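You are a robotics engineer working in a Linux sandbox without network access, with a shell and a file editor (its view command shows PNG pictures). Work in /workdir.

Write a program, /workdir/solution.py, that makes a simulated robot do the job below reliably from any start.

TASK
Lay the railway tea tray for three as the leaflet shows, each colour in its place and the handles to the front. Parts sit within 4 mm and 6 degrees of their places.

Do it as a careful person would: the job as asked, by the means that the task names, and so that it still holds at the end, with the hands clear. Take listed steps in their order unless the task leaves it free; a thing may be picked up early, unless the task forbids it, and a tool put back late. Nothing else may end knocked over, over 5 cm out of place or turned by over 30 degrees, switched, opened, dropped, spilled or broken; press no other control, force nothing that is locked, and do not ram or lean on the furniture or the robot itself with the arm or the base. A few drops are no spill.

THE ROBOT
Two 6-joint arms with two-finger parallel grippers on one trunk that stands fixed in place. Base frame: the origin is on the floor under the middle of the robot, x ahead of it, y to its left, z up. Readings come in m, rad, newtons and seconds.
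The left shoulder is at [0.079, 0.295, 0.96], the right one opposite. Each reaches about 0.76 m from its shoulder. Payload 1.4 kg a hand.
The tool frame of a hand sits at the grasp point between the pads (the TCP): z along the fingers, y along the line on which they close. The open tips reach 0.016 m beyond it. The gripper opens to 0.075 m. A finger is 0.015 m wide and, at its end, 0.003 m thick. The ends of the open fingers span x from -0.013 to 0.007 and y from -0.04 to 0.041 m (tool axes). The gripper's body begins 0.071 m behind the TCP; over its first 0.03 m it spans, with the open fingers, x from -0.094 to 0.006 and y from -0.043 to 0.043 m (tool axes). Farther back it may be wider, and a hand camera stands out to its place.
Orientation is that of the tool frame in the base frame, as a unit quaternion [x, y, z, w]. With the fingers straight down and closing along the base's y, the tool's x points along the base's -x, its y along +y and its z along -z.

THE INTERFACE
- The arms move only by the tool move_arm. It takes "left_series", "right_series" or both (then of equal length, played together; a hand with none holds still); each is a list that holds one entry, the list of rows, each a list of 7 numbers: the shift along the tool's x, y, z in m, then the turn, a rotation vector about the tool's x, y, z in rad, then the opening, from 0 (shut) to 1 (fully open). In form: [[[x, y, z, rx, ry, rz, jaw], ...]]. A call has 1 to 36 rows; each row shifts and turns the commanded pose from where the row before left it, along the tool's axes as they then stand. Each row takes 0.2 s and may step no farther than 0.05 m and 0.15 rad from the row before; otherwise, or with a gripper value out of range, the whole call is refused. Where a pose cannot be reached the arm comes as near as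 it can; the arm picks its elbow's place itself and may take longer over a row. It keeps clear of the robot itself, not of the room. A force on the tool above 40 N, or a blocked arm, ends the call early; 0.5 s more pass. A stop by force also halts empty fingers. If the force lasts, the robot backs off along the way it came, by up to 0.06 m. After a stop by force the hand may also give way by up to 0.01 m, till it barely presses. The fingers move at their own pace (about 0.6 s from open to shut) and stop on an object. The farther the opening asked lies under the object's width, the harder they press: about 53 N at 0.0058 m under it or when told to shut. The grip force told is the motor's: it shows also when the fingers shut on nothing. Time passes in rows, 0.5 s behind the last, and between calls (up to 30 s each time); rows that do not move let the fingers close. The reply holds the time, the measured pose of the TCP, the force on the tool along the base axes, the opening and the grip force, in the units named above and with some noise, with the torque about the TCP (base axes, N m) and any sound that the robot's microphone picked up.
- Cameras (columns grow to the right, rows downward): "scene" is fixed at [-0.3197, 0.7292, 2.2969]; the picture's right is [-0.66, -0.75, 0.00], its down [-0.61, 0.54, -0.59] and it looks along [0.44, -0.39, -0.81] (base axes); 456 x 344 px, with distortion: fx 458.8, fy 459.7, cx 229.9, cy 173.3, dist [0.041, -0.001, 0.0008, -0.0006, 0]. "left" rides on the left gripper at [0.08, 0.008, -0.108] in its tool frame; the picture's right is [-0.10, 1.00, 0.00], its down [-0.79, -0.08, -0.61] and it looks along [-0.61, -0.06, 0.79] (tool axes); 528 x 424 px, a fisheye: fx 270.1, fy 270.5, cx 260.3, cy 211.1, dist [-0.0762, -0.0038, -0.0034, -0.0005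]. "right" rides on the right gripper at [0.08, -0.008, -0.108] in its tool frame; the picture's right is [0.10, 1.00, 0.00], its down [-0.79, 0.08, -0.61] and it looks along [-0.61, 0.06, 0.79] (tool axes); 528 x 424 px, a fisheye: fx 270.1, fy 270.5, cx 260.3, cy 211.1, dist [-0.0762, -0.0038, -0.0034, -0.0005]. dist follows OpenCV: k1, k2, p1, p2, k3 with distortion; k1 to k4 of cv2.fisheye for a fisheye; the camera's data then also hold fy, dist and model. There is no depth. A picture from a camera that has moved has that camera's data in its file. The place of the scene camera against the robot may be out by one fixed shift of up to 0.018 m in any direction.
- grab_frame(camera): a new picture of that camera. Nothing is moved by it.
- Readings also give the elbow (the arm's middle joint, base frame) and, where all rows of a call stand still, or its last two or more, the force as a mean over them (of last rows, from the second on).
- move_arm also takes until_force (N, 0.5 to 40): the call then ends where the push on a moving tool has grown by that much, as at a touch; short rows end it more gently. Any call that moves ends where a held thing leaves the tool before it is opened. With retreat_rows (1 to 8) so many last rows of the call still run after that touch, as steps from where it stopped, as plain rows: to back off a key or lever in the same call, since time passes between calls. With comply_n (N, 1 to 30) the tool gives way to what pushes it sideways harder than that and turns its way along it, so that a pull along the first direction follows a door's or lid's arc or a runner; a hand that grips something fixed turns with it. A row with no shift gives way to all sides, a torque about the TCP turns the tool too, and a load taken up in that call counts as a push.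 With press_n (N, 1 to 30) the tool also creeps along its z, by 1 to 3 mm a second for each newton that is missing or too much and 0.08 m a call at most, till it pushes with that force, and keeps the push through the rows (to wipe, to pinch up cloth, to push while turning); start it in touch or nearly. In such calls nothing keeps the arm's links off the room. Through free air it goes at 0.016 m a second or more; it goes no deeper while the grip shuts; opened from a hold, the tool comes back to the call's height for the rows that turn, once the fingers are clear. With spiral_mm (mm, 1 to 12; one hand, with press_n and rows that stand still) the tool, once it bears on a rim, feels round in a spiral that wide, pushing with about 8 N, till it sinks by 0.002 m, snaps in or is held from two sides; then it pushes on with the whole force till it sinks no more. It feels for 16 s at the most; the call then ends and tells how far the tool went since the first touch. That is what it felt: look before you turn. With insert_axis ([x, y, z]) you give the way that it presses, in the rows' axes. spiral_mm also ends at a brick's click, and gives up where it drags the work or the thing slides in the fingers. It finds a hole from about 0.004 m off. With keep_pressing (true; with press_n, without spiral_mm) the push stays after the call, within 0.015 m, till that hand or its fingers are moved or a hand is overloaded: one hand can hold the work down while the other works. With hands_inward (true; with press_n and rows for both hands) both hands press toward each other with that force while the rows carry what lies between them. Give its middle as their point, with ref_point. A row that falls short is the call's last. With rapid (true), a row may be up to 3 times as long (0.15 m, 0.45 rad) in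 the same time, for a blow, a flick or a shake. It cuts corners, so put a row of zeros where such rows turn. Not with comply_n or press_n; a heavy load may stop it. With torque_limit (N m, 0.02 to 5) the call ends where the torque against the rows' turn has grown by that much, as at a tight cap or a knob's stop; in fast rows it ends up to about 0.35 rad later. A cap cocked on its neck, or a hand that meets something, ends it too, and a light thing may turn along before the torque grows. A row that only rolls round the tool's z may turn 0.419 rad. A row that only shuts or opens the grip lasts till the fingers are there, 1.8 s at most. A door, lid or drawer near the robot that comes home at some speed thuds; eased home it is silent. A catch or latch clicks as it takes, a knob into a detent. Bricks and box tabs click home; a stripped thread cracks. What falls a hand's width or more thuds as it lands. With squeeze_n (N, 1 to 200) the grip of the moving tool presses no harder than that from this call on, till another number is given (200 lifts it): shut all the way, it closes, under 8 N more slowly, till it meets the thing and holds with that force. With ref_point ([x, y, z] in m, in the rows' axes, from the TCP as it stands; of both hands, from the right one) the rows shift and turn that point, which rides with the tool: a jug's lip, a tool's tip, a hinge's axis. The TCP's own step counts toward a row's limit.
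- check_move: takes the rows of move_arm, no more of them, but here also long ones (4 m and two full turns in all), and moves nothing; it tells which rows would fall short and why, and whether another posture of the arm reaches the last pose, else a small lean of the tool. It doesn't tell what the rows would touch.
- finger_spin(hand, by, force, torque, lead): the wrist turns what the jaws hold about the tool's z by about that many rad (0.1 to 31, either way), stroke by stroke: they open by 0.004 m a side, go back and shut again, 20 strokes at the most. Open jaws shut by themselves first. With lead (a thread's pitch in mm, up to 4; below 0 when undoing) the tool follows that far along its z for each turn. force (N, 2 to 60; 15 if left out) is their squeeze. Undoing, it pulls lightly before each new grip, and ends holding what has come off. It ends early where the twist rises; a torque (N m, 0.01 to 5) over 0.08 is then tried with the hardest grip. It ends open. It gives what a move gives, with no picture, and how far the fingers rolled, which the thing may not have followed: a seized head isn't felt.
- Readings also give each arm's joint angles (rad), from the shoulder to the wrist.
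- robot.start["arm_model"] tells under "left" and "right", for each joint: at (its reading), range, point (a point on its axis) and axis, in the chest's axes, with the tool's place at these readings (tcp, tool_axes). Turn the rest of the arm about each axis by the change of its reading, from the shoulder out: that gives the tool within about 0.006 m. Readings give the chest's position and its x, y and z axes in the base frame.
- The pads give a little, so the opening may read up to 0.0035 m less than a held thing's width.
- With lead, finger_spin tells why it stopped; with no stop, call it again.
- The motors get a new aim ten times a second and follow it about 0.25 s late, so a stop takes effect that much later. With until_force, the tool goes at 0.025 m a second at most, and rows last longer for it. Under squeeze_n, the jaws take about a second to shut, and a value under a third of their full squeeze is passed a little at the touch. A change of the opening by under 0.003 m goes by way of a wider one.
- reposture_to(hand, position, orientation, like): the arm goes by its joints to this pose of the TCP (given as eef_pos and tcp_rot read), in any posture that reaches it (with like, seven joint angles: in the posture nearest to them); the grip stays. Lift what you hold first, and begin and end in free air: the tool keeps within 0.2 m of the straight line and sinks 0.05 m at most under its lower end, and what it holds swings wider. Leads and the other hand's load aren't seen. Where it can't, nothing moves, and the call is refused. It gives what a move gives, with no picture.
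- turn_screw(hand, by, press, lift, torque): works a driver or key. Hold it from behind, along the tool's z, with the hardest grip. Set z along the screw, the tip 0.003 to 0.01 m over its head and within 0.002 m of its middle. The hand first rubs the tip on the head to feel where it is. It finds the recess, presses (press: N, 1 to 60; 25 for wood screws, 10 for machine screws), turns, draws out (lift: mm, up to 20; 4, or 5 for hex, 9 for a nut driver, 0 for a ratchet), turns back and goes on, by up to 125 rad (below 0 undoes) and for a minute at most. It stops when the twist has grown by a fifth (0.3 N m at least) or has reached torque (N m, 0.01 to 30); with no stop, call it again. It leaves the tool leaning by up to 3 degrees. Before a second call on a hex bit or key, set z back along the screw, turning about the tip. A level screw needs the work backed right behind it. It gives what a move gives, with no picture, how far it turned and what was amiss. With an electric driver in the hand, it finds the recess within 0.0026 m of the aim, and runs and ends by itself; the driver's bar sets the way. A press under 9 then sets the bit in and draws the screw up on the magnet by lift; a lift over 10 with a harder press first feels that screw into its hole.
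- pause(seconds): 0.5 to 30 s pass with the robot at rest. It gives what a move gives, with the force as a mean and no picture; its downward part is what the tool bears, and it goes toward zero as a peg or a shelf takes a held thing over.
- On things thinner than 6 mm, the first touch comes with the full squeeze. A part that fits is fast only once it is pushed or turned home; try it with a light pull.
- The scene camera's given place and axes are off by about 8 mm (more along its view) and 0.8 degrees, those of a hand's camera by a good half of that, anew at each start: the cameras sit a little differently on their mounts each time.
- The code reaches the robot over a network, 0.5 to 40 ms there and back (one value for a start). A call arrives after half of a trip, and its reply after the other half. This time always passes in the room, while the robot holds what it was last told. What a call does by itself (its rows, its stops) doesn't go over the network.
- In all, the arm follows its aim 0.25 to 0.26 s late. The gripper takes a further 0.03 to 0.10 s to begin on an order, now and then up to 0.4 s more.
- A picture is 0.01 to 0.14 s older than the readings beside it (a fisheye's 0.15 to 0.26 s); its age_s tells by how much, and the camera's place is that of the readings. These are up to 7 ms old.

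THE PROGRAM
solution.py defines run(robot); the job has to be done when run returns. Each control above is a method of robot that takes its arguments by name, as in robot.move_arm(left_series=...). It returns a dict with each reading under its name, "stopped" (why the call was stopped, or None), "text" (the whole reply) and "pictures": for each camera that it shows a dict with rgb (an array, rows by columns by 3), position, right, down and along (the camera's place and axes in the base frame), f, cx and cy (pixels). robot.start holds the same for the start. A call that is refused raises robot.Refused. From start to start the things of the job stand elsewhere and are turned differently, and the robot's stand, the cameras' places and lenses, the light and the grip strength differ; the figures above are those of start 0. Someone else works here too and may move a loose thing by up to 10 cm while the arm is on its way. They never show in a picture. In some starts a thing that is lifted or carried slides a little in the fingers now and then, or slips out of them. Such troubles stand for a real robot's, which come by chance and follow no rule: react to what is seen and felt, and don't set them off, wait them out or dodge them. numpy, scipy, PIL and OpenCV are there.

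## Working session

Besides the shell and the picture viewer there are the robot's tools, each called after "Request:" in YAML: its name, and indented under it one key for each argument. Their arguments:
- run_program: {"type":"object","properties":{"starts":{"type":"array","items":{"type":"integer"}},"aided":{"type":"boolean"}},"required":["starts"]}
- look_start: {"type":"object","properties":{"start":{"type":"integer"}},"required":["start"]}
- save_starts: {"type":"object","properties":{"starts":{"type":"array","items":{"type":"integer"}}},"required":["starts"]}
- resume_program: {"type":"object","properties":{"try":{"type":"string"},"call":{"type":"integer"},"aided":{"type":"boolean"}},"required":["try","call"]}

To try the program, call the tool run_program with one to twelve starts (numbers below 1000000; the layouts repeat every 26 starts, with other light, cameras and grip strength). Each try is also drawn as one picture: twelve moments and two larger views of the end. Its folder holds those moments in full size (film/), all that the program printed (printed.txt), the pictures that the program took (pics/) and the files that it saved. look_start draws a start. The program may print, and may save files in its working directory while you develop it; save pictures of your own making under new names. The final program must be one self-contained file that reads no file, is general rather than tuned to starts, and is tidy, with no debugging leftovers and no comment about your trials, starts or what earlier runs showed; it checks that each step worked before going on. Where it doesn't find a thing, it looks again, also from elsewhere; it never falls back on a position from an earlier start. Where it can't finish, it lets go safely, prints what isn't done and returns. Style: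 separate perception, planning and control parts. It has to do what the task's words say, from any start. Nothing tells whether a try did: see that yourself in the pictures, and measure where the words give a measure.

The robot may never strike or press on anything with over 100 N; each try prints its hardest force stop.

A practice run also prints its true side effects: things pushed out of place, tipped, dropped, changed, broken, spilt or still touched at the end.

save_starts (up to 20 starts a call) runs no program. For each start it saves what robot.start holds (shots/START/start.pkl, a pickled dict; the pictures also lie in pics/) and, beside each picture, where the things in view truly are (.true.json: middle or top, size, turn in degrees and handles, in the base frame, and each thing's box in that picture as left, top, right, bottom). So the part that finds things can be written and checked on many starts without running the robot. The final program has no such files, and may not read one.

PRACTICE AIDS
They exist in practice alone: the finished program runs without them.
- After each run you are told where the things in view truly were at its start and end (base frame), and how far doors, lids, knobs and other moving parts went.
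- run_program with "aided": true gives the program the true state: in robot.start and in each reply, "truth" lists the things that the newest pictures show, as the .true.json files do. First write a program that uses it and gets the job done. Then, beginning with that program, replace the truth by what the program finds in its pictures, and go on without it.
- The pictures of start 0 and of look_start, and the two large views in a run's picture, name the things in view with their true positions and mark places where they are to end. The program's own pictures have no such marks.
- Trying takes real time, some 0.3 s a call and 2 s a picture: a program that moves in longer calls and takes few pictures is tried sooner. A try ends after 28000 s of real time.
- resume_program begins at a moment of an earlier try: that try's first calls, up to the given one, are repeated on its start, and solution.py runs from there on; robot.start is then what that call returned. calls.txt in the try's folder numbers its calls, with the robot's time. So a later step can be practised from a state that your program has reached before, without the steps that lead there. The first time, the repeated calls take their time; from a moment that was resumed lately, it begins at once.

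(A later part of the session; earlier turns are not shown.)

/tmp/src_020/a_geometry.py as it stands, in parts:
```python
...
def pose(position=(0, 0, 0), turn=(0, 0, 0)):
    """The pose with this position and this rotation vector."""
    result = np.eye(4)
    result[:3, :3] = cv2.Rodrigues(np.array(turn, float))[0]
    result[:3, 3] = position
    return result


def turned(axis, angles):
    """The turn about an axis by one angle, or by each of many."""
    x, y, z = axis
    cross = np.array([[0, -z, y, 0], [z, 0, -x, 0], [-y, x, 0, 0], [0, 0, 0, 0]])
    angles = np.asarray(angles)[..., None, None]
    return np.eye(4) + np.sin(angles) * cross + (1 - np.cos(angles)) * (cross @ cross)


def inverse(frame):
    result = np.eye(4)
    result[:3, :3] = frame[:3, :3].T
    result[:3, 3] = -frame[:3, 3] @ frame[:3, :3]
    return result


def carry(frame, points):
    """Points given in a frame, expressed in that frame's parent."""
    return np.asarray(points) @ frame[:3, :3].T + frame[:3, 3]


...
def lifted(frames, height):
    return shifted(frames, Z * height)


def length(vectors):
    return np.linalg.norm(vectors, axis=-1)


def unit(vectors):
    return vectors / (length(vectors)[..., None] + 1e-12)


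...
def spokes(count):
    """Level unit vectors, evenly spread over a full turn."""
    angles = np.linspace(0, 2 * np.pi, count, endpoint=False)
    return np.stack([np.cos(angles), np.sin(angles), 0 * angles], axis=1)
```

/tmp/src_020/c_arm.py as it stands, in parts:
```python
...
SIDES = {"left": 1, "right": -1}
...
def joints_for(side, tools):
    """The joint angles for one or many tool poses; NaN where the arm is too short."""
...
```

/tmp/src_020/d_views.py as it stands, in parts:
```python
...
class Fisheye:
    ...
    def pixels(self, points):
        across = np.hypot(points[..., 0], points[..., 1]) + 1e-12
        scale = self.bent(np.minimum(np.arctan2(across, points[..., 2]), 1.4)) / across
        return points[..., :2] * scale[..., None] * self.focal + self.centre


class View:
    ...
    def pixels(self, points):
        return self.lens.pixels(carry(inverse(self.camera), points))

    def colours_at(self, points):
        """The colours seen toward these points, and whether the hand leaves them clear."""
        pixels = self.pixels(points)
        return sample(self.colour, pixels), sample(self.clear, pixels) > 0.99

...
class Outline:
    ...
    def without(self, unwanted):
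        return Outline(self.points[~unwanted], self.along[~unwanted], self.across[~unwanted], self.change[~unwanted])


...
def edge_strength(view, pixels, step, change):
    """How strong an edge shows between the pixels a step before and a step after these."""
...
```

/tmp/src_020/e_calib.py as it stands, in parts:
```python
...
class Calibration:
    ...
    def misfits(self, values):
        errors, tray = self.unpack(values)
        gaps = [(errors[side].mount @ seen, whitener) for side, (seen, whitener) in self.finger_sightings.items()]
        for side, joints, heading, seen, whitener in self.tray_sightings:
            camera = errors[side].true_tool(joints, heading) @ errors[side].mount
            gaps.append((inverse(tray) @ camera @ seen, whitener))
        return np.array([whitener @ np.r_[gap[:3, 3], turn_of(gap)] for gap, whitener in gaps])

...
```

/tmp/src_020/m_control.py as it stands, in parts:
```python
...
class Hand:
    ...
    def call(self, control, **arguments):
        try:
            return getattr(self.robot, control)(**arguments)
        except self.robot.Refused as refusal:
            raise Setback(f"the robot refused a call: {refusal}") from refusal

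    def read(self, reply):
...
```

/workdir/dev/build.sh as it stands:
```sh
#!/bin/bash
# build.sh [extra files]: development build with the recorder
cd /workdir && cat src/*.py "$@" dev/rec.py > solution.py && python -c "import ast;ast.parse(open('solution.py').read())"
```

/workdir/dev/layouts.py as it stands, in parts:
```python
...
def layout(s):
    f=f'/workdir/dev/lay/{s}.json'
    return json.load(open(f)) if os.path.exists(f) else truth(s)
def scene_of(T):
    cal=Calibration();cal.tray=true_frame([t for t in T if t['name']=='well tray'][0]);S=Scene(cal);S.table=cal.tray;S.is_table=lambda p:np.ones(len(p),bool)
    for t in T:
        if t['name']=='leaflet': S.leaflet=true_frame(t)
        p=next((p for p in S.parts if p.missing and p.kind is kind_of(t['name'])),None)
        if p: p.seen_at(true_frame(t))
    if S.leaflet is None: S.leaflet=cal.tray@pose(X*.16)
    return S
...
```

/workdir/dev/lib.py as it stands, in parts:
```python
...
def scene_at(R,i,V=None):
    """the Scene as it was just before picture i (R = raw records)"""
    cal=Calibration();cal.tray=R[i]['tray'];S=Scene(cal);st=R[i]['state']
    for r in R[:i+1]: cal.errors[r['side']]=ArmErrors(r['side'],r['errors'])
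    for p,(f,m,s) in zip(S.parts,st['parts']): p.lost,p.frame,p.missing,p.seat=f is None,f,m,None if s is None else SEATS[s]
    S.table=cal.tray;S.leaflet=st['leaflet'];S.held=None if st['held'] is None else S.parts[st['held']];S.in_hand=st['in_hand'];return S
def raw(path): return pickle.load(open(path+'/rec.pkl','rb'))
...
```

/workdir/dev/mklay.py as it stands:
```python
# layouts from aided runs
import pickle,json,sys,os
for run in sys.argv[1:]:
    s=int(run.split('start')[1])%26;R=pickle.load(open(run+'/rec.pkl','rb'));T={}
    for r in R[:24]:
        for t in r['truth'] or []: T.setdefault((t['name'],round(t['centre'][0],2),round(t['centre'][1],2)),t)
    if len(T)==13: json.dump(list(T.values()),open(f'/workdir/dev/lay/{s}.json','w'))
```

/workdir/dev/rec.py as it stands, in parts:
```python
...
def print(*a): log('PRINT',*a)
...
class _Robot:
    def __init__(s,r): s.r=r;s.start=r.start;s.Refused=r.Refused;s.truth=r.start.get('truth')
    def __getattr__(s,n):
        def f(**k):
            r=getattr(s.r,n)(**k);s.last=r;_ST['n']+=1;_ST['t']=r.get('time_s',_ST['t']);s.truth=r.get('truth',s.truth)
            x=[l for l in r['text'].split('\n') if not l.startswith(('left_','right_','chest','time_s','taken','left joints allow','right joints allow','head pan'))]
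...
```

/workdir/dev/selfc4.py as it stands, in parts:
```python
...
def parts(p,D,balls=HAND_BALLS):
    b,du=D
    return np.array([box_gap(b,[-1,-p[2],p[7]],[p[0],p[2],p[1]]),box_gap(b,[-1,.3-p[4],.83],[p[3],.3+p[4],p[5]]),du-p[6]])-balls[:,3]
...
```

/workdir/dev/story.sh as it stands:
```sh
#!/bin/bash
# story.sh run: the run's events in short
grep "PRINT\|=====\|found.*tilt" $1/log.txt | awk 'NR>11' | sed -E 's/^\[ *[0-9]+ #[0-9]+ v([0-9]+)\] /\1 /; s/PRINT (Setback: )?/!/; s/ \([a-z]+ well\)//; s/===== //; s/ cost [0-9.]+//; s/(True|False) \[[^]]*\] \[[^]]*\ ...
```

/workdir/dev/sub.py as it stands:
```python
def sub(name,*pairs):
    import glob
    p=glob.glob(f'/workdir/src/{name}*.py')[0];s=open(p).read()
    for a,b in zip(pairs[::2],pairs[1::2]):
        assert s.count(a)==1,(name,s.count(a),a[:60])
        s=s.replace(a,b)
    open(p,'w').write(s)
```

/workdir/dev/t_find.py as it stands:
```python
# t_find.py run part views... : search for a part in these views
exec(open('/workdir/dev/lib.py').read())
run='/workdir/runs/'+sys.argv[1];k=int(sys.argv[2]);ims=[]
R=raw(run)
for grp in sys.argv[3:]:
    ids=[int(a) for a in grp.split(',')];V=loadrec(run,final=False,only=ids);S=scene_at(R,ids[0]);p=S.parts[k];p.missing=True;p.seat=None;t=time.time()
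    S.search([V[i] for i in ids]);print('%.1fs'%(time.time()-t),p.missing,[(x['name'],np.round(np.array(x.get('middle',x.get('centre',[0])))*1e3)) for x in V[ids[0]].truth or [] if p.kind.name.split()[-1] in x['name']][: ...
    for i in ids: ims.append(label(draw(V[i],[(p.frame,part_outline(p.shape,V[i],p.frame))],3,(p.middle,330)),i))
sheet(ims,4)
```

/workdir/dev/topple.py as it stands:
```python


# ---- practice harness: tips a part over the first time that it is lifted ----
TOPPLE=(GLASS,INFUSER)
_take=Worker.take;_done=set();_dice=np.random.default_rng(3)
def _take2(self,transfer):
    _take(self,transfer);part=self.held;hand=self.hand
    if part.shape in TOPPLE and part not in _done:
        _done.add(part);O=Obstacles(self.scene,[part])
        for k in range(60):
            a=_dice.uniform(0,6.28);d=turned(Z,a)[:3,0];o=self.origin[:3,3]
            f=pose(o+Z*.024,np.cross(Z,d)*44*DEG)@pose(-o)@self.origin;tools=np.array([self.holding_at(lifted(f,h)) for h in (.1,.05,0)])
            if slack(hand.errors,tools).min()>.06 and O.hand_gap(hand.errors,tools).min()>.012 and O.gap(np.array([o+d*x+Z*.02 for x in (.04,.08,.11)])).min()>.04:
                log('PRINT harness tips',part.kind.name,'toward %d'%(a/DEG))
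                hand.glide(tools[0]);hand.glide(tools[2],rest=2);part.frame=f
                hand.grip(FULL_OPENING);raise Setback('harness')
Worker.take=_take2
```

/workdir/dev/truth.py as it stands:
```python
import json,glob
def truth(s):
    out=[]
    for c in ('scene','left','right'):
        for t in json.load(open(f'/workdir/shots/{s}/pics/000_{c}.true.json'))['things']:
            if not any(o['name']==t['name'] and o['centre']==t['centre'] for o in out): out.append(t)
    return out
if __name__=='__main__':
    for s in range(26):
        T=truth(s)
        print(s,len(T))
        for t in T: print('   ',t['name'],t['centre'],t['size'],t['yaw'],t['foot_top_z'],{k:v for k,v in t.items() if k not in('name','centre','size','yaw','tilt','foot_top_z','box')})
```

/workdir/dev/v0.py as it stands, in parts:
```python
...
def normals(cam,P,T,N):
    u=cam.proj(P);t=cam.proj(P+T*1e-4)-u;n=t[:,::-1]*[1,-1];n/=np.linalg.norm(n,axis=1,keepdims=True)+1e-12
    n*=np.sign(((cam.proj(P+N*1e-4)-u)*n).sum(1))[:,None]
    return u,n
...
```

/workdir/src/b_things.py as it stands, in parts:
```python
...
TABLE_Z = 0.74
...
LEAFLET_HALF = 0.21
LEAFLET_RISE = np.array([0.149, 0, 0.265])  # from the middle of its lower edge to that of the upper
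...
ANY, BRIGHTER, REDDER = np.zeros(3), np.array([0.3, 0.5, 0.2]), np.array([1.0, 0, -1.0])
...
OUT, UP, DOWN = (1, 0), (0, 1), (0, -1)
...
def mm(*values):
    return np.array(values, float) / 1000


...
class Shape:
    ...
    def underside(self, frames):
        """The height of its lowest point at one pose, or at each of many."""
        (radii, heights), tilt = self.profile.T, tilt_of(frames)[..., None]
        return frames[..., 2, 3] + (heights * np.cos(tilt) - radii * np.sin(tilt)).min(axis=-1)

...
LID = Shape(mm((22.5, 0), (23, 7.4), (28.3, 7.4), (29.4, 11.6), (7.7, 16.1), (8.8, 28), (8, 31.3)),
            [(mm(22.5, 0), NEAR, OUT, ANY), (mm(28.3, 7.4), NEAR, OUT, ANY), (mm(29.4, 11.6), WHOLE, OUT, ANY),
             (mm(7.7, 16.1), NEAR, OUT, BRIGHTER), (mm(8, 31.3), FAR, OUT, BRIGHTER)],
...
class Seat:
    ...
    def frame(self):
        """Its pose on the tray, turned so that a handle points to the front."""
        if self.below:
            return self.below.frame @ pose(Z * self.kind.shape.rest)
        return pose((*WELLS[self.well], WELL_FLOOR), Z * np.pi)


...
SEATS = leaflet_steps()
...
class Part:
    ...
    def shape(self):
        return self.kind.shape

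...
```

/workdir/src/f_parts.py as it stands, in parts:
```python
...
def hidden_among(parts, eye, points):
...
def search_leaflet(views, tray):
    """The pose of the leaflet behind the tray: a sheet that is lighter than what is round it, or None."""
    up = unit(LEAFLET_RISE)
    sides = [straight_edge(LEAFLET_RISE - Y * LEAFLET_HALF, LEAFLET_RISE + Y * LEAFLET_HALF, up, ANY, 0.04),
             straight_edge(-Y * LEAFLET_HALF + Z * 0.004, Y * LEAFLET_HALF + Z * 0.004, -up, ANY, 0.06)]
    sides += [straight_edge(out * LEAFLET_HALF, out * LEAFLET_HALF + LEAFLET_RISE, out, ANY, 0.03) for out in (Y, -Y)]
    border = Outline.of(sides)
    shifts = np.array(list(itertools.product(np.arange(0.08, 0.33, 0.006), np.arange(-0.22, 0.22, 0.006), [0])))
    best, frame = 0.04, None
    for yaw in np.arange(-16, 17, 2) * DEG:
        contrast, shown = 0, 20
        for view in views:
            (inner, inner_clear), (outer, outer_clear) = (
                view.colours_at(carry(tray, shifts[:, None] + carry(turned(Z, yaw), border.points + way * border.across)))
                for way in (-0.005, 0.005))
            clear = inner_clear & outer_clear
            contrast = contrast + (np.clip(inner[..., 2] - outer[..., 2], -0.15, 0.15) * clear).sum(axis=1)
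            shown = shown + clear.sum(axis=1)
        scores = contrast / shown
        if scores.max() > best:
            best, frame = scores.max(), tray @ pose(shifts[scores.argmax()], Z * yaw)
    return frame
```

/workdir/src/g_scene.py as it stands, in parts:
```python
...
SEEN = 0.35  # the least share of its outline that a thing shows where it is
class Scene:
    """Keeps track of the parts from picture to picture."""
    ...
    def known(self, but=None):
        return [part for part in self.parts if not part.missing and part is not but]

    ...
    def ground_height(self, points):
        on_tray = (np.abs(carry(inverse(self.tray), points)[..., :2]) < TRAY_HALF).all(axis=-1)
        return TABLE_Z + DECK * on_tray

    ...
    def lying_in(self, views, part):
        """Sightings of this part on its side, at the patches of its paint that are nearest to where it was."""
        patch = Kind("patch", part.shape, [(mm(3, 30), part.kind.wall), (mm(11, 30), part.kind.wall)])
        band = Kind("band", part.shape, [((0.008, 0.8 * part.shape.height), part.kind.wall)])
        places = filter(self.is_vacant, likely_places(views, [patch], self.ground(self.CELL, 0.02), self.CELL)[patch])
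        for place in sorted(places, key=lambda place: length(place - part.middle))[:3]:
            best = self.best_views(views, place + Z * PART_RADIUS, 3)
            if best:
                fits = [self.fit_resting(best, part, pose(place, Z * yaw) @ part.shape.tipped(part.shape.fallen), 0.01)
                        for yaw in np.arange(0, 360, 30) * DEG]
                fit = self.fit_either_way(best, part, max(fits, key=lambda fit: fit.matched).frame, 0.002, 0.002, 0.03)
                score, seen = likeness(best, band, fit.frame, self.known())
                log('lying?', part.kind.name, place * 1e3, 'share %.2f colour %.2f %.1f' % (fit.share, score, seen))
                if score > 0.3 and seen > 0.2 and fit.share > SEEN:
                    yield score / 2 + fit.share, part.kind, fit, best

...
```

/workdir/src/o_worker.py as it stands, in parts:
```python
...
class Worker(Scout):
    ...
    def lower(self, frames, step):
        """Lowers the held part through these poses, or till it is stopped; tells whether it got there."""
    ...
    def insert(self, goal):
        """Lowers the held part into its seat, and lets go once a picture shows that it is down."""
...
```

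```bash
cd /workdir && python dev/mklay.py runs/020_start{8,9} >/dev/null 2>&1; (python dev/t_held2.py runs/018_start{1,2,3,4,5,10} 2>&1 | grep sd | cut -c1-200) & cd /workdir; for s in 8 9 10 11 12 13 14 15 16 17 18 19 20 21 22 23 24 25; do python dev/layouts.py $s 2>&1 | tail -1 > /tmp/o.txt; cut -c1-50 /tmp/o.txt | tr '\n' ' '; grep -o "[a-z]*:[^ ]*\(NONE\|ROUTE\)" /tmp/o.txt; echo; done; wait; python dev/t_find.py 020_start8 5 185,186 2>&1 | grep -i "found\|glass" | cut -c1-100;  bash dev/story.sh runs/020_start8 | head -12 | cut -c1-150
```

```text
8 sug:R30(4) lid:L38(2) sil:R38(3) bra:L30(3) cop: 
9 sug:R30(3) lid:L30(2) sil:R30(3) bra:R20(3) cop: 
10 sug:R46(5) lid:L46(3) sil:L46(4) bra:L10(6)L30( 
11 sug:R20(3) lid:L38(2) sil:R30(3) bra:L10(5)R20( 
12 sug:R30(3) lid:L38(2) sil:R30(3) bra:R20(2) cop 
13 sug:R30(4) lid:L30(1) sil:R20(6)R38(3) bra:L20( 
14 sug:R30(3) lid:R46(3) sil:R30(3) bra:L30(3) cop 
15 sug:R20(3) lid:L30(1) sil:R30(3) bra:L20(2) cop 
16 sug:R20(3) lid:R30(2) sil:R38(6)R20(3) bra:R30( 
17 sug:R30(3) lid:L46(3) sil:R20(5)R20(2) bra:L30( 
IndexError: list index out of range 
19 sug:R30(4) lid:L20(4)R30(1) sil:R30(3) bra:L38( 
pot 6 sd [0.4  0.31 0.15 0.13] max [0.93 1.02 0.29 0.32]
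lid 6 sd [1.08 0.22 0.49 0.36] max [1.97 0.56 1.36 1.07]
holder 18 sd [0.41 0.36 0.5  0.23] max [1.28 0.77 1.82 0.52]
glass 18 sd [0.45 0.5  1.08 0.71] max [1.68 1.15 4.7  2.07]
infuser 18 sd [0.5  0.53 0.3  0.29] max [1.53 1.1  0.76 0.64]
20 sug:R38(4) lid:L20(5)R38(2) sil:R20(7)R38(4) br 
21 sug:R30(3) lid:L46(3) sil:R30(6)R30(2) bra:L30( 
22 sug:R30(3) lid:R20(1) sil:R30(2) bra:R30(2) cop 
23 sug:R30(4) lid:L30(2) sil:R20(6)L20(2) bra:L20( 
IndexError: list index out of range 
IndexError: list index out of range 
lying? glass [555.05 146.11 740.  ] share 0.54 colour 0.50 0.0
lying? glass [ 386.24 -385.63  740.  ] share 0.75 colour 0.97 1.9
lying? glass [ 326.24 -381.54  740.  ] share 0.35 colour 0.01 1.7
found glass [ 378.76 -381.2   764.28] tilt 86 share 0.75
found lid [818.56 186.43 757.51] tilt 136 share 0.50
3.8s False [('silver glass holder', array([480.,  91., 778.]))]
23 sugar pot r 30|32 lid l 38|38 !a pose is out of left arm's reach.|40 lid l 38|44 !SLIP|68 !no lid is seen within reach.|87 !no lid is seen within r
```

```bash
cd /workdir && cat > /tmp/q.py <<'EOF'
exec(open('/workdir/dev/layouts.py').read().split("if __name__")[0])
R=raw('runs/020_start8');S=scene_at(R,185);print(carry(inverse(S.leaflet),[.818,.186,.757]))
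for s in range(26):
    try: S=scene_of(layout(s))
    except Exception: continue
    L=np.array([carry(inverse(S.leaflet),p.middle) for p in S.known()]);print(s,L[L[:,0].argmax()][:2],end=' ')
EOF
python /tmp/q.py; echo; cp src/b_things.py /tmp/b.bak; sed -i 's/\[(mm(22.5, 0), NEAR, OUT, ANY), (mm(28.3/[(mm(28.3/' src/b_things.py; python dev/t_held2.py runs/018_start{1,2,3,4,5,10} 2>&1 | grep -A3 "^lid" | cut -c1-200; cp /tmp/b.bak src/b_things.py;python dev/t_held2.py runs/018_start{1,2,3,4,5,10} 2>&1 | grep -A3 "^lid" | cut -c1-200
```

```text
[0.1  0.21 0.02]
0 [0.05 0.43] 1 [0.02 0.28] 2 [-0.02 -0.44] 3 [-0.01  0.29] 4 [0.12 0.29] 5 [ 0.07 -0.28] 6 [0.   0.46] 7 [ 0.07 -0.4 ] 8 [-0.12 -0.27] 9 [-0.08 -0.17] 10 [0.15 0.29] 11 [0.1  0.24] 12 [0.04 0.45] 13 [0.08 0.3 ] 14 [-0.01  0.25] 15 [0.06 0.32] 16 [0.01 0.47] 17 [ 0.05 -0.27] 19 [0.04 0.3 ] 20 [ 0.04 -0.32] 21 [ 0.03 -0.28] 22 [ 0.09 -0.47] 23 [ 0.03 -0.46] 
lid 6 sd [0.68 0.2  0.35 0.31] max [1.23 0.41 1.08 0.96]
    1 [15.48 -0.8  -0.41 -0.07 -0.21  0.7 ]
    1 [27.23 -0.56 -0.38 -0.38  0.01  0.78]
    2 [35.22  0.04 -0.09 -0.77 -0.79  0.65]
lid 6 sd [1.08 0.22 0.49 0.36] max [1.97 0.56 1.36 1.07]
    1 [15.48 -1.02 -0.44  0.08  0.01  0.72]
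    1 [27.23 -0.29 -0.41 -0.54 -0.11  0.7 ]
    2 [35.22  0.51 -0.15 -0.95 -0.84  0.6 ]
```

```bash
cd /workdir && cat > /tmp/e3.py <<'EOF'
import sys;sys.path.insert(0,'/workdir/dev')
from sub import sub
sub('b_','[(mm(22.5, 0), NEAR, OUT, ANY), (mm(28.3','[(mm(22.5, 0), UNDER, OUT, ANY), (mm(28.3',
'''# Arcs of a circle, by how squarely they face the eye.
NEAR, FAR, WHOLE = (0.1, 1), (-1, 0.1), (-1, 1)''','''# Arcs of a circle, by how squarely they face an eye above it; from below, all of it counts.
NEAR, FAR, WHOLE, UNDER = (0.1, 1), (-1, 0.1), (-1, 1), (1, -1)''',
'''LEAFLET_DEPTH = 0.2
''','''LEAFLET_FACING = np.cross(unit(LEAFLET_RISE), Y)
LEAFLET_DEPTH = 0.2
''')
sub('k_','local @ np.cross(unit(LEAFLET_RISE), Y)','local @ LEAFLET_FACING')
sub('g_','''    def is_vacant(self, place):
        if self.leaflet is not None:
            behind, aside, _ = carry(inverse(self.leaflet), place)
            if behind > 0 and abs(aside) < LEAFLET_HALF:
                return False
        return all(length((part.middle - place)[:2]) > 0.045 for part in self.known())

    @staticmethod
    def best_views(views, place, count=4):
        around = place + spokes(8) * 0.04
''','''    def is_under_leaflet(self, points):
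        if self.leaflet is None:
            return False
        local = carry(inverse(self.leaflet), points)
        return ((local @ LEAFLET_FACING < 0) & (np.abs(local[..., 1]) < LEAFLET_HALF)).any()

    def is_vacant(self, place):
        gaps = [length((part.middle - place)[:2]) for part in self.known()]
        return min(gaps, default=1) > 0.045 and not self.is_under_leaflet(place)

    def best_views(self, views, place, count=4):
        views = [view for view in views if not self.is_under_leaflet(np.linspace(view.eye, place))]
        around = place + spokes(8) * 0.04
''')
EOF
python /tmp/e3.py; python dev/t_find.py 020_start8 5 185,186 2>&1 | grep -i "found" | cut -c1-100; sed -i 's/^TOPPLE=.*/TOPPLE=(GLASS,INFUSER,HOLDER,POT)/' dev/topple.py; bash dev/build.sh; python dev/lint.py | head -1; grep -n "v4[4-6]\]" runs/020_start8/log.txt | cut -c1-120 | head; cat dev/lint.py | head -30
```

```text
found glass [ 378.76 -381.2   764.28] tilt 86 share 0.75
found lid [726.05 158.1  757.28] tilt 137 share 0.41
undefined set() unused {'__getattr__', '_'}
41:[ 241 #165 v44] held [15.2  0.1 27.3] change [ 0.1  0.1 -0.3] axis [-0.2 -0.1] share 0.86
42:[ 244 #166 v44] REPLY stopped in row 10 (left hand): the held thing left the tool; the commanded pose is now the meas
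43:[ 244 #166 v44] PRINT Setback: stopped in row 10 (left hand): the held thing left the tool.
44:[ 248 #169 v44] missing lid
import ast,builtins,sys
t=ast.parse(open('/workdir/solution.py').read())
defined=set(dir(builtins));used=set();attrs=set();funcs=set()
for n in ast.walk(t):
    if isinstance(n,(ast.FunctionDef,ast.ClassDef)): defined.add(n.name);funcs.add(n.name)
    elif isinstance(n,ast.arg): defined.add(n.arg)
    elif isinstance(n,ast.alias): defined.add(n.asname or n.name);funcs.add(n.asname or n.name)
    elif isinstance(n,ast.ExceptHandler) and n.name: defined.add(n.name)
    elif isinstance(n,ast.Name):
        (used if isinstance(n.ctx,ast.Load) else defined).add(n.id)
        if not isinstance(n.ctx,ast.Load): funcs.add(n.id)
    elif isinstance(n,ast.Attribute): attrs.add(n.attr)
print('undefined',used-defined,'unused',funcs-used-attrs)
print('long',[i+1 for i,l in enumerate(open('/workdir/solution.py')) if len(l)>121 and 'log(' not in l][:40])
```

```bash
cd /workdir && cat > /tmp/e4.py <<'EOF'
import sys;sys.path.insert(0,'/workdir/dev')
from sub import sub
sub('g_','LEAFLET_FACING < 0)','LEAFLET_FACING < 0.01)','seen > 0.2 and fit.share > SEEN','seen > 0.2 and fit.share > 0.45')
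EOF
python /tmp/e4.py; cat > dev/resume_lid.py <<'EOF'


# ---- practice harness: stop after the lid ----
_begin=Scene.begin
def _begin2(self):
    _begin(self)
    if self.parts[1].missing: self.parts[1].frame,self.parts[1].lost=pose((.37,.33,.74)),False
Scene.begin=_begin2
_fill=fill
def fill(worker,seat):
    if SEATS.index(seat)<2: _fill(worker,seat)
ROUNDS=1
EOF
bash dev/build.sh dev/resume_lid.py; python dev/lint.py | head -1
```

```text
undefined set() unused {'__getattr__', '_'}
```

Request:
resume_program:
  try: "020_start8"
  call: 169
  aided: true

```text
start 8: the program crashed; ended at 248 s after 0 calls; force stops 0; side effects: none; picture: runs/021_start8/film.png
truly, at the start (base frame, m): silver glass holder middle [0.47, -0.234, 0.768], turned -104.0 degrees; tea glass middle [0.358, -0.023, 0.786], turned -18.0 degrees; green tea infuser middle [0.381, 0.256, 0.773], turned -117.0 degrees; brass glass holder middle [0.494, 0.249, 0.768], turned -11.0 degrees; tea glass middle [0.423, 0.507, 0.786], turned -95.0 degrees; black tea infuser middle [0.585, -0.293, 0.773], turned 28.0 degrees; copper glass holder middle [0.386, -0.33, 0.768], turned -95.0 degrees; tea glass middle [0.437, -0.422, 0.786], turned -148.0 degrees; red tea infuser middle [0.54, 0.511, 0.773], turned 173.0 degrees; sugar pot middle [0.544, -0.39, 0.766], turned -124.0 degrees; sugar pot lid middle [0.375, 0.371, 0.756], turned 88.0 degrees
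truly, at the end (base frame, m): silver glass holder middle [0.47, -0.234, 0.768], turned -104.0 degrees; tea glass middle [0.358, -0.023, 0.786], turned -18.0 degrees; green tea infuser middle [0.381, 0.256, 0.773], turned -117.0 degrees; brass glass holder middle [0.494, 0.249, 0.768], turned -11.0 degrees; tea glass middle [0.423, 0.507, 0.786], turned -95.0 degrees; black tea infuser middle [0.585, -0.293, 0.773], turned 28.0 degrees; copper glass holder middle [0.386, -0.33, 0.768], turned -95.0 degrees; tea glass middle [0.437, -0.422, 0.786], turned -148.0 degrees; red tea infuser middle [0.54, 0.511, 0.773], turned 173.0 degrees; sugar pot middle [0.572, -0.046, 0.776], turned -74.0 degrees; sugar pot lid middle [0.35, 0.315, 0.756], turned -152.0 degrees; well tray middle [0.52, 0.0, 0.753], turned -90.0 degrees
Traceback (most recent call last):
  File "solution.py", line 2120, in run
    try: _run(_Robot(robot))
         ~~~~^^^^^^^^^^^^^^^
  File "solution.py", line 2062, in run
    worker = Worker(robot)
  File "solution.py", line 2115, in _init2
    def _init2(self,r): _init(self,r);_ST['job']=self
                        ~~~~~^^^^^^^^
  File "solution.py", line 1833, in __init__
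    super().__init__(robot)
    ~~~~~~~~~~~~~~~~^^^^^^^
  File "solution.py", line 1710, in __init__
    self.hands = {side: Hand(robot, side, self.calibration) for side in SIDES}
                        ~~~~^^^^^^^^^^^^^^^^^^^^^^^^^^^^^^^
  File "solution.py", line 1571, in __init__
    self.lens = Fisheye(robot.start["pictures"][side])
                        ~~~~~~~~~~~~~~~~~~~~~~~^^^^^^
KeyError: 'left'
```

```bash
cd /workdir && d=$(ls -d runs/* | tail -1); echo $d; grep -v "found [^l]" $d/log.txt | cut -c1-150 | head -60
```

```text
runs/021_start8
[   0 #0 v-1] END cpu 0
```

```bash
cd /workdir && python - <<'EOF'
s=open('dev/rec.py').read()
s=s.replace("def __init__(s,r): s.r=r;s.start=r.start;s.Refused=r.Refused;s.truth=r.start.get('truth')","""def __init__(s,r):
        s.r=r;s.start=r.start;s.Refused=r.Refused;s.truth=r.start.get('truth')
        for h in SIDES:
            if h not in s.start['pictures']: s.start['pictures'][h]=r.grab_frame(camera=h)['pictures'][h]""")
open('dev/rec.py','w').write(s)
EOF
bash dev/build.sh dev/resume_lid.py; python dev/lint.py | head -1
```

```text
undefined set() unused {'_', '__getattr__'}
```

Request:
resume_program:
  try: "020_start8"
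  call: 169
  aided: true

```text
start 8: the program ran to its end; ended at 582 s after 231 calls; force stops 0; side effects: none; picture: runs/022_start8/film.png
truly, at the start (base frame, m): silver glass holder middle [0.47, -0.234, 0.768], turned -104.0 degrees; tea glass middle [0.358, -0.023, 0.786], turned -18.0 degrees; green tea infuser middle [0.381, 0.256, 0.773], turned -117.0 degrees; brass glass holder middle [0.494, 0.249, 0.768], turned -11.0 degrees; tea glass middle [0.423, 0.507, 0.786], turned -95.0 degrees; black tea infuser middle [0.585, -0.293, 0.773], turned 28.0 degrees; copper glass holder middle [0.386, -0.33, 0.768], turned -95.0 degrees; tea glass middle [0.437, -0.422, 0.786], turned -148.0 degrees; red tea infuser middle [0.54, 0.511, 0.773], turned 173.0 degrees; sugar pot middle [0.544, -0.39, 0.766], turned -124.0 degrees; sugar pot lid middle [0.375, 0.371, 0.756], turned 88.0 degrees
truly, at the end (base frame, m): silver glass holder middle [0.47, -0.234, 0.768], turned -104.0 degrees; tea glass middle [0.358, -0.023, 0.786], turned -18.0 degrees; green tea infuser middle [0.381, 0.256, 0.773], turned -117.0 degrees; tea glass middle [0.423, 0.507, 0.786], turned -95.0 degrees; black tea infuser middle [0.585, -0.293, 0.773], turned 28.0 degrees; copper glass holder middle [0.386, -0.33, 0.768], turned -95.0 degrees; tea glass middle [0.437, -0.422, 0.786], turned -148.0 degrees; red tea infuser middle [0.54, 0.511, 0.773], turned 173.0 degrees; sugar pot middle [0.573, -0.046, 0.776], turned -73.0 degrees; sugar pot lid middle [0.573, -0.046, 0.81], turned 57.0 degrees
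```

```bash
cd /workdir && d=$(ls -d runs/* | tail -1); echo $d; grep -v "found [^l]" $d/log.txt | cut -c1-150 | head -60
```

```text
runs/022_start8
[ 350 #76 v23] missing lid
[ 370 #82 v25] lying? lid [359.3 318.4 740. ] share 0.55 colour 0.85 3.3
[ 370 #82 v25] lying? lid [351.7 546.4 740. ] share 0.15 colour 0.01 0.9
[ 370 #82 v25] lying? lid [675.1 149.9 740. ] share 0.40 colour 0.95 0.2
[ 370 #82 v25] found lid [358.1 315.  755. ] tilt 138 share 0.55
[ 370 #82 v25] ===== sugar pot (back well) right lean 38 cost 4.9 True [578.2 -48.1] [578.8 -48. ]  
[ 382 #86 v26] aim [ 0.8 -0.1 -1.2] share 0.90 turn -0.0
[ 387 #90 v27] aim [-0.8 -0.   0.2] share 0.85 turn 0.0
[ 391 #94 v28] aim [-0.5  0.3  0.2] share 0.84 turn 0.0
[ 394 #96 v28] opening 55.1 [ 0.6  0.2 -0.4] [ 0.6  0.3 -0.4]
[ 395 #98 v29] held [24.  -0.1 29. ] change [-0.3 -0.2  0. ] axis [0.1 0. ] share 0.86
[ 399 #101 v30] held [23.7  0.  29.2] change [ 0.2  0.2 -0. ] axis [1.2 0.4] share 0.84
[ 401 #104 v31] held [23.7  0.1 29.3] change [ 0.   0.1 -0.1] axis [-0.2 -0.1] share 0.85
[ 405 #107 v32] held [24.   0.  28.9] change [-0.3 -0.3  0.3] axis [3.9 2.3] share 0.88
[ 411 #112 v32] tray [-1.2  0.4  1. ] hover [1.1 1.2 2. ] settled [-0.   0.7 -0.1]
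[ 416 #116 v33] held [23.6  0.  29.2] change [ 0.4  0.2 -0. ] axis [-0.7 -0.3] share 0.85
[ 416 #116 v33] mid [ 0.4 -0.7 -1. ] down [ 0.8 -0.6 -0.2] [ 3.1  2.5 -1.5] seen [ 1.2 -0.3 -0.2] high 0.2
[ 421 #120 v34] review sugar pot (back well) [0.8 0. ] z -0.3 [-0.1 -0.2 -0. ] share 0.86/174 True
[ 423 #121 v34] ===== lid (back well) left lean -132 cost 9.4 False [361.1 325. ] [468.1 388.2]  LYING
[ 435 #125 v35] aim [ 0.3 -0.4  0.2] share 0.58 turn 0.9
[ 442 #129 v36] aim [ 2.4  1.5 -1.4] share 0.58 turn 2.8
[ 446 #133 v37] aim [-0.3 -0.6  1.7] share 0.62 turn -0.2
[ 450 #136 v37] opening 57.2 [ 0.6  0.3 -0.3] [ 2.  -0.5 -0.2]
[ 452 #138 v38] held [-6.5  0.   0.2] change [-0.1 -0.1  0.1] axis [-14.1 -36.8] share 0.39
[ 455 #141 v39] held [-6.7  0.4  0.4] change [-0.3  0.4 -0.2] axis [-15.6 -36.3] share 0.59
[ 460 #144 v40] held [-6.8  0.5  0.7] change [ 0.2  0.1 -0.3] axis [-39.3   0.2] share 0.52
[ 464 #147 v41] held [-6.8  0.5  0.6] change [-0.  -0.   0.1] axis [-38.9   0.3] share 0.50
[ 472 #152 v41] ===== lid (back well) left lean -90 cost 5.3 False [466.9 389.2] [350.5 400.3]  LYING
[ 477 #155 v42] aim [ 0.9 -0.7 -0.9] share 0.79 turn 1.6
[ 483 #159 v43] aim [ 0.3  0.2 -0.9] share 0.86 turn -0.1
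[ 487 #163 v44] aim [-0.8  0.  -0.2] share 0.85 turn 0.1
[ 493 #168 v44] opening 57.3 [-2.  -0.4 -1.4] [-3.4 -1.  -2.4]
[ 494 #170 v45] held [-13.   -0.    6.9] change [ 0.5 -0.   1.2] axis [-39.4   1.8] share 0.64
[ 498 #173 v46] held [-12.7   0.2   6.2] change [-0.7  0.2  0.3] axis [-38.9   3. ] share 0.78
[ 506 #176 v47] held [-12.7   0.2   6.1] change [ 0.  -0.   0.1] axis [ 25.  -44.5] share 0.84
[ 509 #179 v48] held [-12.7   0.2   6.4] change [ 0.  -0.1 -0.3] axis [ 25.  -44.2] share 0.77
[ 517 #184 v48] missing lid
[ 526 #190 v50] found lid [349.1 393.7 753.9] tilt 0 share 0.97
[ 526 #190 v50] ===== lid (back well) left lean 46 cost 3.0 True [349.1 393.7] [579.6 -47.9]  
[ 529 #193 v51] aim [ 0.2 -0.4  0.8] share 0.99 turn -0.0
[ 536 #197 v52] aim [-0.4 -2.  -0.7] share 0.86 turn -0.0
[ 539 #201 v53] aim [ 1.   0.5 -1.3] share 0.84 turn -0.0
[ 545 #203 v53] opening 16.6 [ 0.1 -0.2  0.6] [1.  1.  0.7]
[ 546 #205 v54] held [18.6  0.  24.7] change [-0.5 -0.8 -0.4] axis [-0.8  0.2] share 0.82
[ 549 #208 v55] held [18.7  0.1 24.5] change [-0.2 -0.2  0.1] axis [0.3 0.3] share 0.72
[ 556 #211 v56] held [18.4  0.3 24.9] change [ 0.6 -0.1 -0. ] axis [-0.4  0.3] share 0.75
[ 559 #214 v57] held [18.3  0.4 25. ] change [ 0.1  0.  -0. ] axis [ 2.9 -1.7] share 0.82
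[ 562 #216 v57] tray [-0.5  1.1  1. ] hover [ 0.  -0.8 -0.3] settled [ 0.  -0.8 -0.3]
[ 567 #220 v58] held [18.1  0.4 25.3] change [ 0.3 -0.1 -0.1] axis [-0.8  0.6] share 0.88
[ 567 #220 v58] mid [ 1.4 -0.8 -1.8] down [ 1.8 -1.2 -1.3] [ 3.9 -2.6 -0.7] seen [ 2.2 -1.4 -1.4] high -1.0
[ 572 #224 v59] review lid (back well) [0.4 0.6] z -0.4 [-0.  -0.2  0. ] share 0.85/114 True
[ 576 #228 v60] review lid (back well) [0.9 0.2] z 0.2 [0.3 0.2 0. ] share 0.78/116 True
[ 582 #229 v60] PRINT Not in place: silver holder (left well), brass holder (middle well), copper holder (right well), glass (left well), glass (middl
[ 582 #229 v60] END cpu 29
```

```bash
cd /workdir && cat > dev/release.sh <<'EOF'
#!/bin/bash
# the tidy program: src without the logging
cd /workdir && cat src/*.py | grep -v -E "^\s*(log\(|m0? = hand.miss|self.force = )" | python -c "import sys;print(sys.stdin.read().rstrip())" > solution.py && python dev/lint.py
EOF
bash dev/release.sh; awk 'length>120 {print FILENAME": "$0}' src/*.py | grep -v "log(" 
```

```text
undefined set() unused {'run', '_'}
long [576, 603, 757, 906, 1001, 1305, 1597, 1637, 1961]
src/d_views.py:     strength = edge_strength(view, pixels[:, None] + normals[:, None] * steps[:, None], normals[:, None], change[:, None])
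src/d_views.py:         moves = np.vstack([best, np.resize(best, (count, best.shape[1])) + dice.normal(0, spread, (count, best.shape[1]))])
src/e_calib.py:             effect = np.array([(self.misfits(values + step) - misfits).ravel() for step in np.diag(spread) * 1e-4]) / 1e-4
src/f_parts.py:                 view.colours_at(carry(tray, shifts[:, None] + carry(turned(Z, yaw), border.points + way * border.across)))
src/g_scene.py:             return outline.without(hidden_among(others, view.eye, points) | (points[:, 2] < ground) & (ground > TABLE_Z))
src/k_plan.py:     for twist, lean, slant, way in itertools.product((0, -30, 30, -60, 60), range(-10, 51, 10), (12, 22), (0.26, 0.33, 0.42)):
src/m_control.py:         joints = joints_for(self.side, pose(self.position, Rotation.from_quat(reply[f"{self.side}_tcp_rot"]).as_rotvec()))
src/m_control.py:                 reply = self.call("move_arm", **{f"{self.side}_series": [rows[first:first + self.MOST_ROWS]]}, **options)
src/o_worker.py:             self.lower([lifted(frame, self.scene.ground_height(frame[:3, 3]) - self.held.shape.underside(frame))], 0.005)
```

```bash
cd /workdir && cat > /tmp/e5.py <<'EOF'
import sys;sys.path.insert(0,'/workdir/dev')
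from sub import sub
sub('d_','''    strength = edge_strength(view, pixels[:, None] + normals[:, None] * steps[:, None], normals[:, None], change[:, None])
''','''    places = pixels[:, None] + normals[:, None] * steps[:, None]
    strength = edge_strength(view, places, normals[:, None], change[:, None])
''','''        moves = np.vstack([best, np.resize(best, (count, best.shape[1])) + dice.normal(0, spread, (count, best.shape[1]))])
''','''        moves = np.vstack([best, dice.normal(np.resize(best, (count, best.shape[1])), spread)])
''')
sub('e_','''            effect = np.array([(self.misfits(values + step) - misfits).ravel() for step in np.diag(spread) * 1e-4]) / 1e-4
''','''            effect = np.array([(self.misfits(values + step / 1e4) - misfits).ravel() * 1e4 for step in np.diag(spread)])
''')
sub('f_','''        contrast, shown = 0, 20
        for view in views:
            (inner, inner_clear), (outer, outer_clear) = (
                view.colours_at(carry(tray, shifts[:, None] + carry(turned(Z, yaw), border.points + way * border.across)))
                for way in (-0.005, 0.005))
''','''        contrast, shown = 0, 20
        rims = [carry(tray, shifts[:, None] + carry(turned(Z, yaw), border.points + way * border.across))
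                for way in (-0.005, 0.005)]
        for view in views:
            (inner, inner_clear), (outer, outer_clear) = map(view.colours_at, rims)
''')
sub('g_','''            return outline.without(hidden_among(others, view.eye, points) | (points[:, 2] < ground) & (ground > TABLE_Z))
''','''            in_well = (points[:, 2] < ground) & (ground > TABLE_Z)
            return outline.without(hidden_among(others, view.eye, points) | in_well)
''')
sub('k_','''    for twist, lean, slant, way in itertools.product((0, -30, 30, -60, 60), range(-10, 51, 10), (12, 22), (0.26, 0.33, 0.42)):
''','''    for twist, lean, slant, way in itertools.product((0, -30, 30, -60, 60), range(-10, 51, 10),
                                                     (12, 22), (0.26, 0.33, 0.42)):
''')
sub('m_','''        joints = joints_for(self.side, pose(self.position, Rotation.from_quat(reply[f"{self.side}_tcp_rot"]).as_rotvec()))
''','''        turn = Rotation.from_quat(reply[f"{self.side}_tcp_rot"]).as_rotvec()
        joints = joints_for(self.side, pose(self.position, turn))
''','''            try:
                reply = self.call("move_arm", **{f"{self.side}_series": [rows[first:first + self.MOST_ROWS]]}, **options)
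''','''            series = {f"{self.side}_series": [rows[first:first + self.MOST_ROWS]]}
            try:
                reply = self.call("move_arm", **series, **options)
''')
sub('o_','''            self.lower([lifted(frame, self.scene.ground_height(frame[:3, 3]) - self.held.shape.underside(frame))], 0.005)
''','''            drop = self.held.shape.underside(frame) - self.scene.ground_height(frame[:3, 3])
            self.lower([lifted(frame, -drop)], 0.005)
''')
EOF
python /tmp/e5.py; bash dev/release.sh; bash dev/build.sh; python dev/lint.py | head -1
```

```text
undefined set() unused {'run', '_'}
long []
undefined set() unused {'__getattr__', '_'}
```

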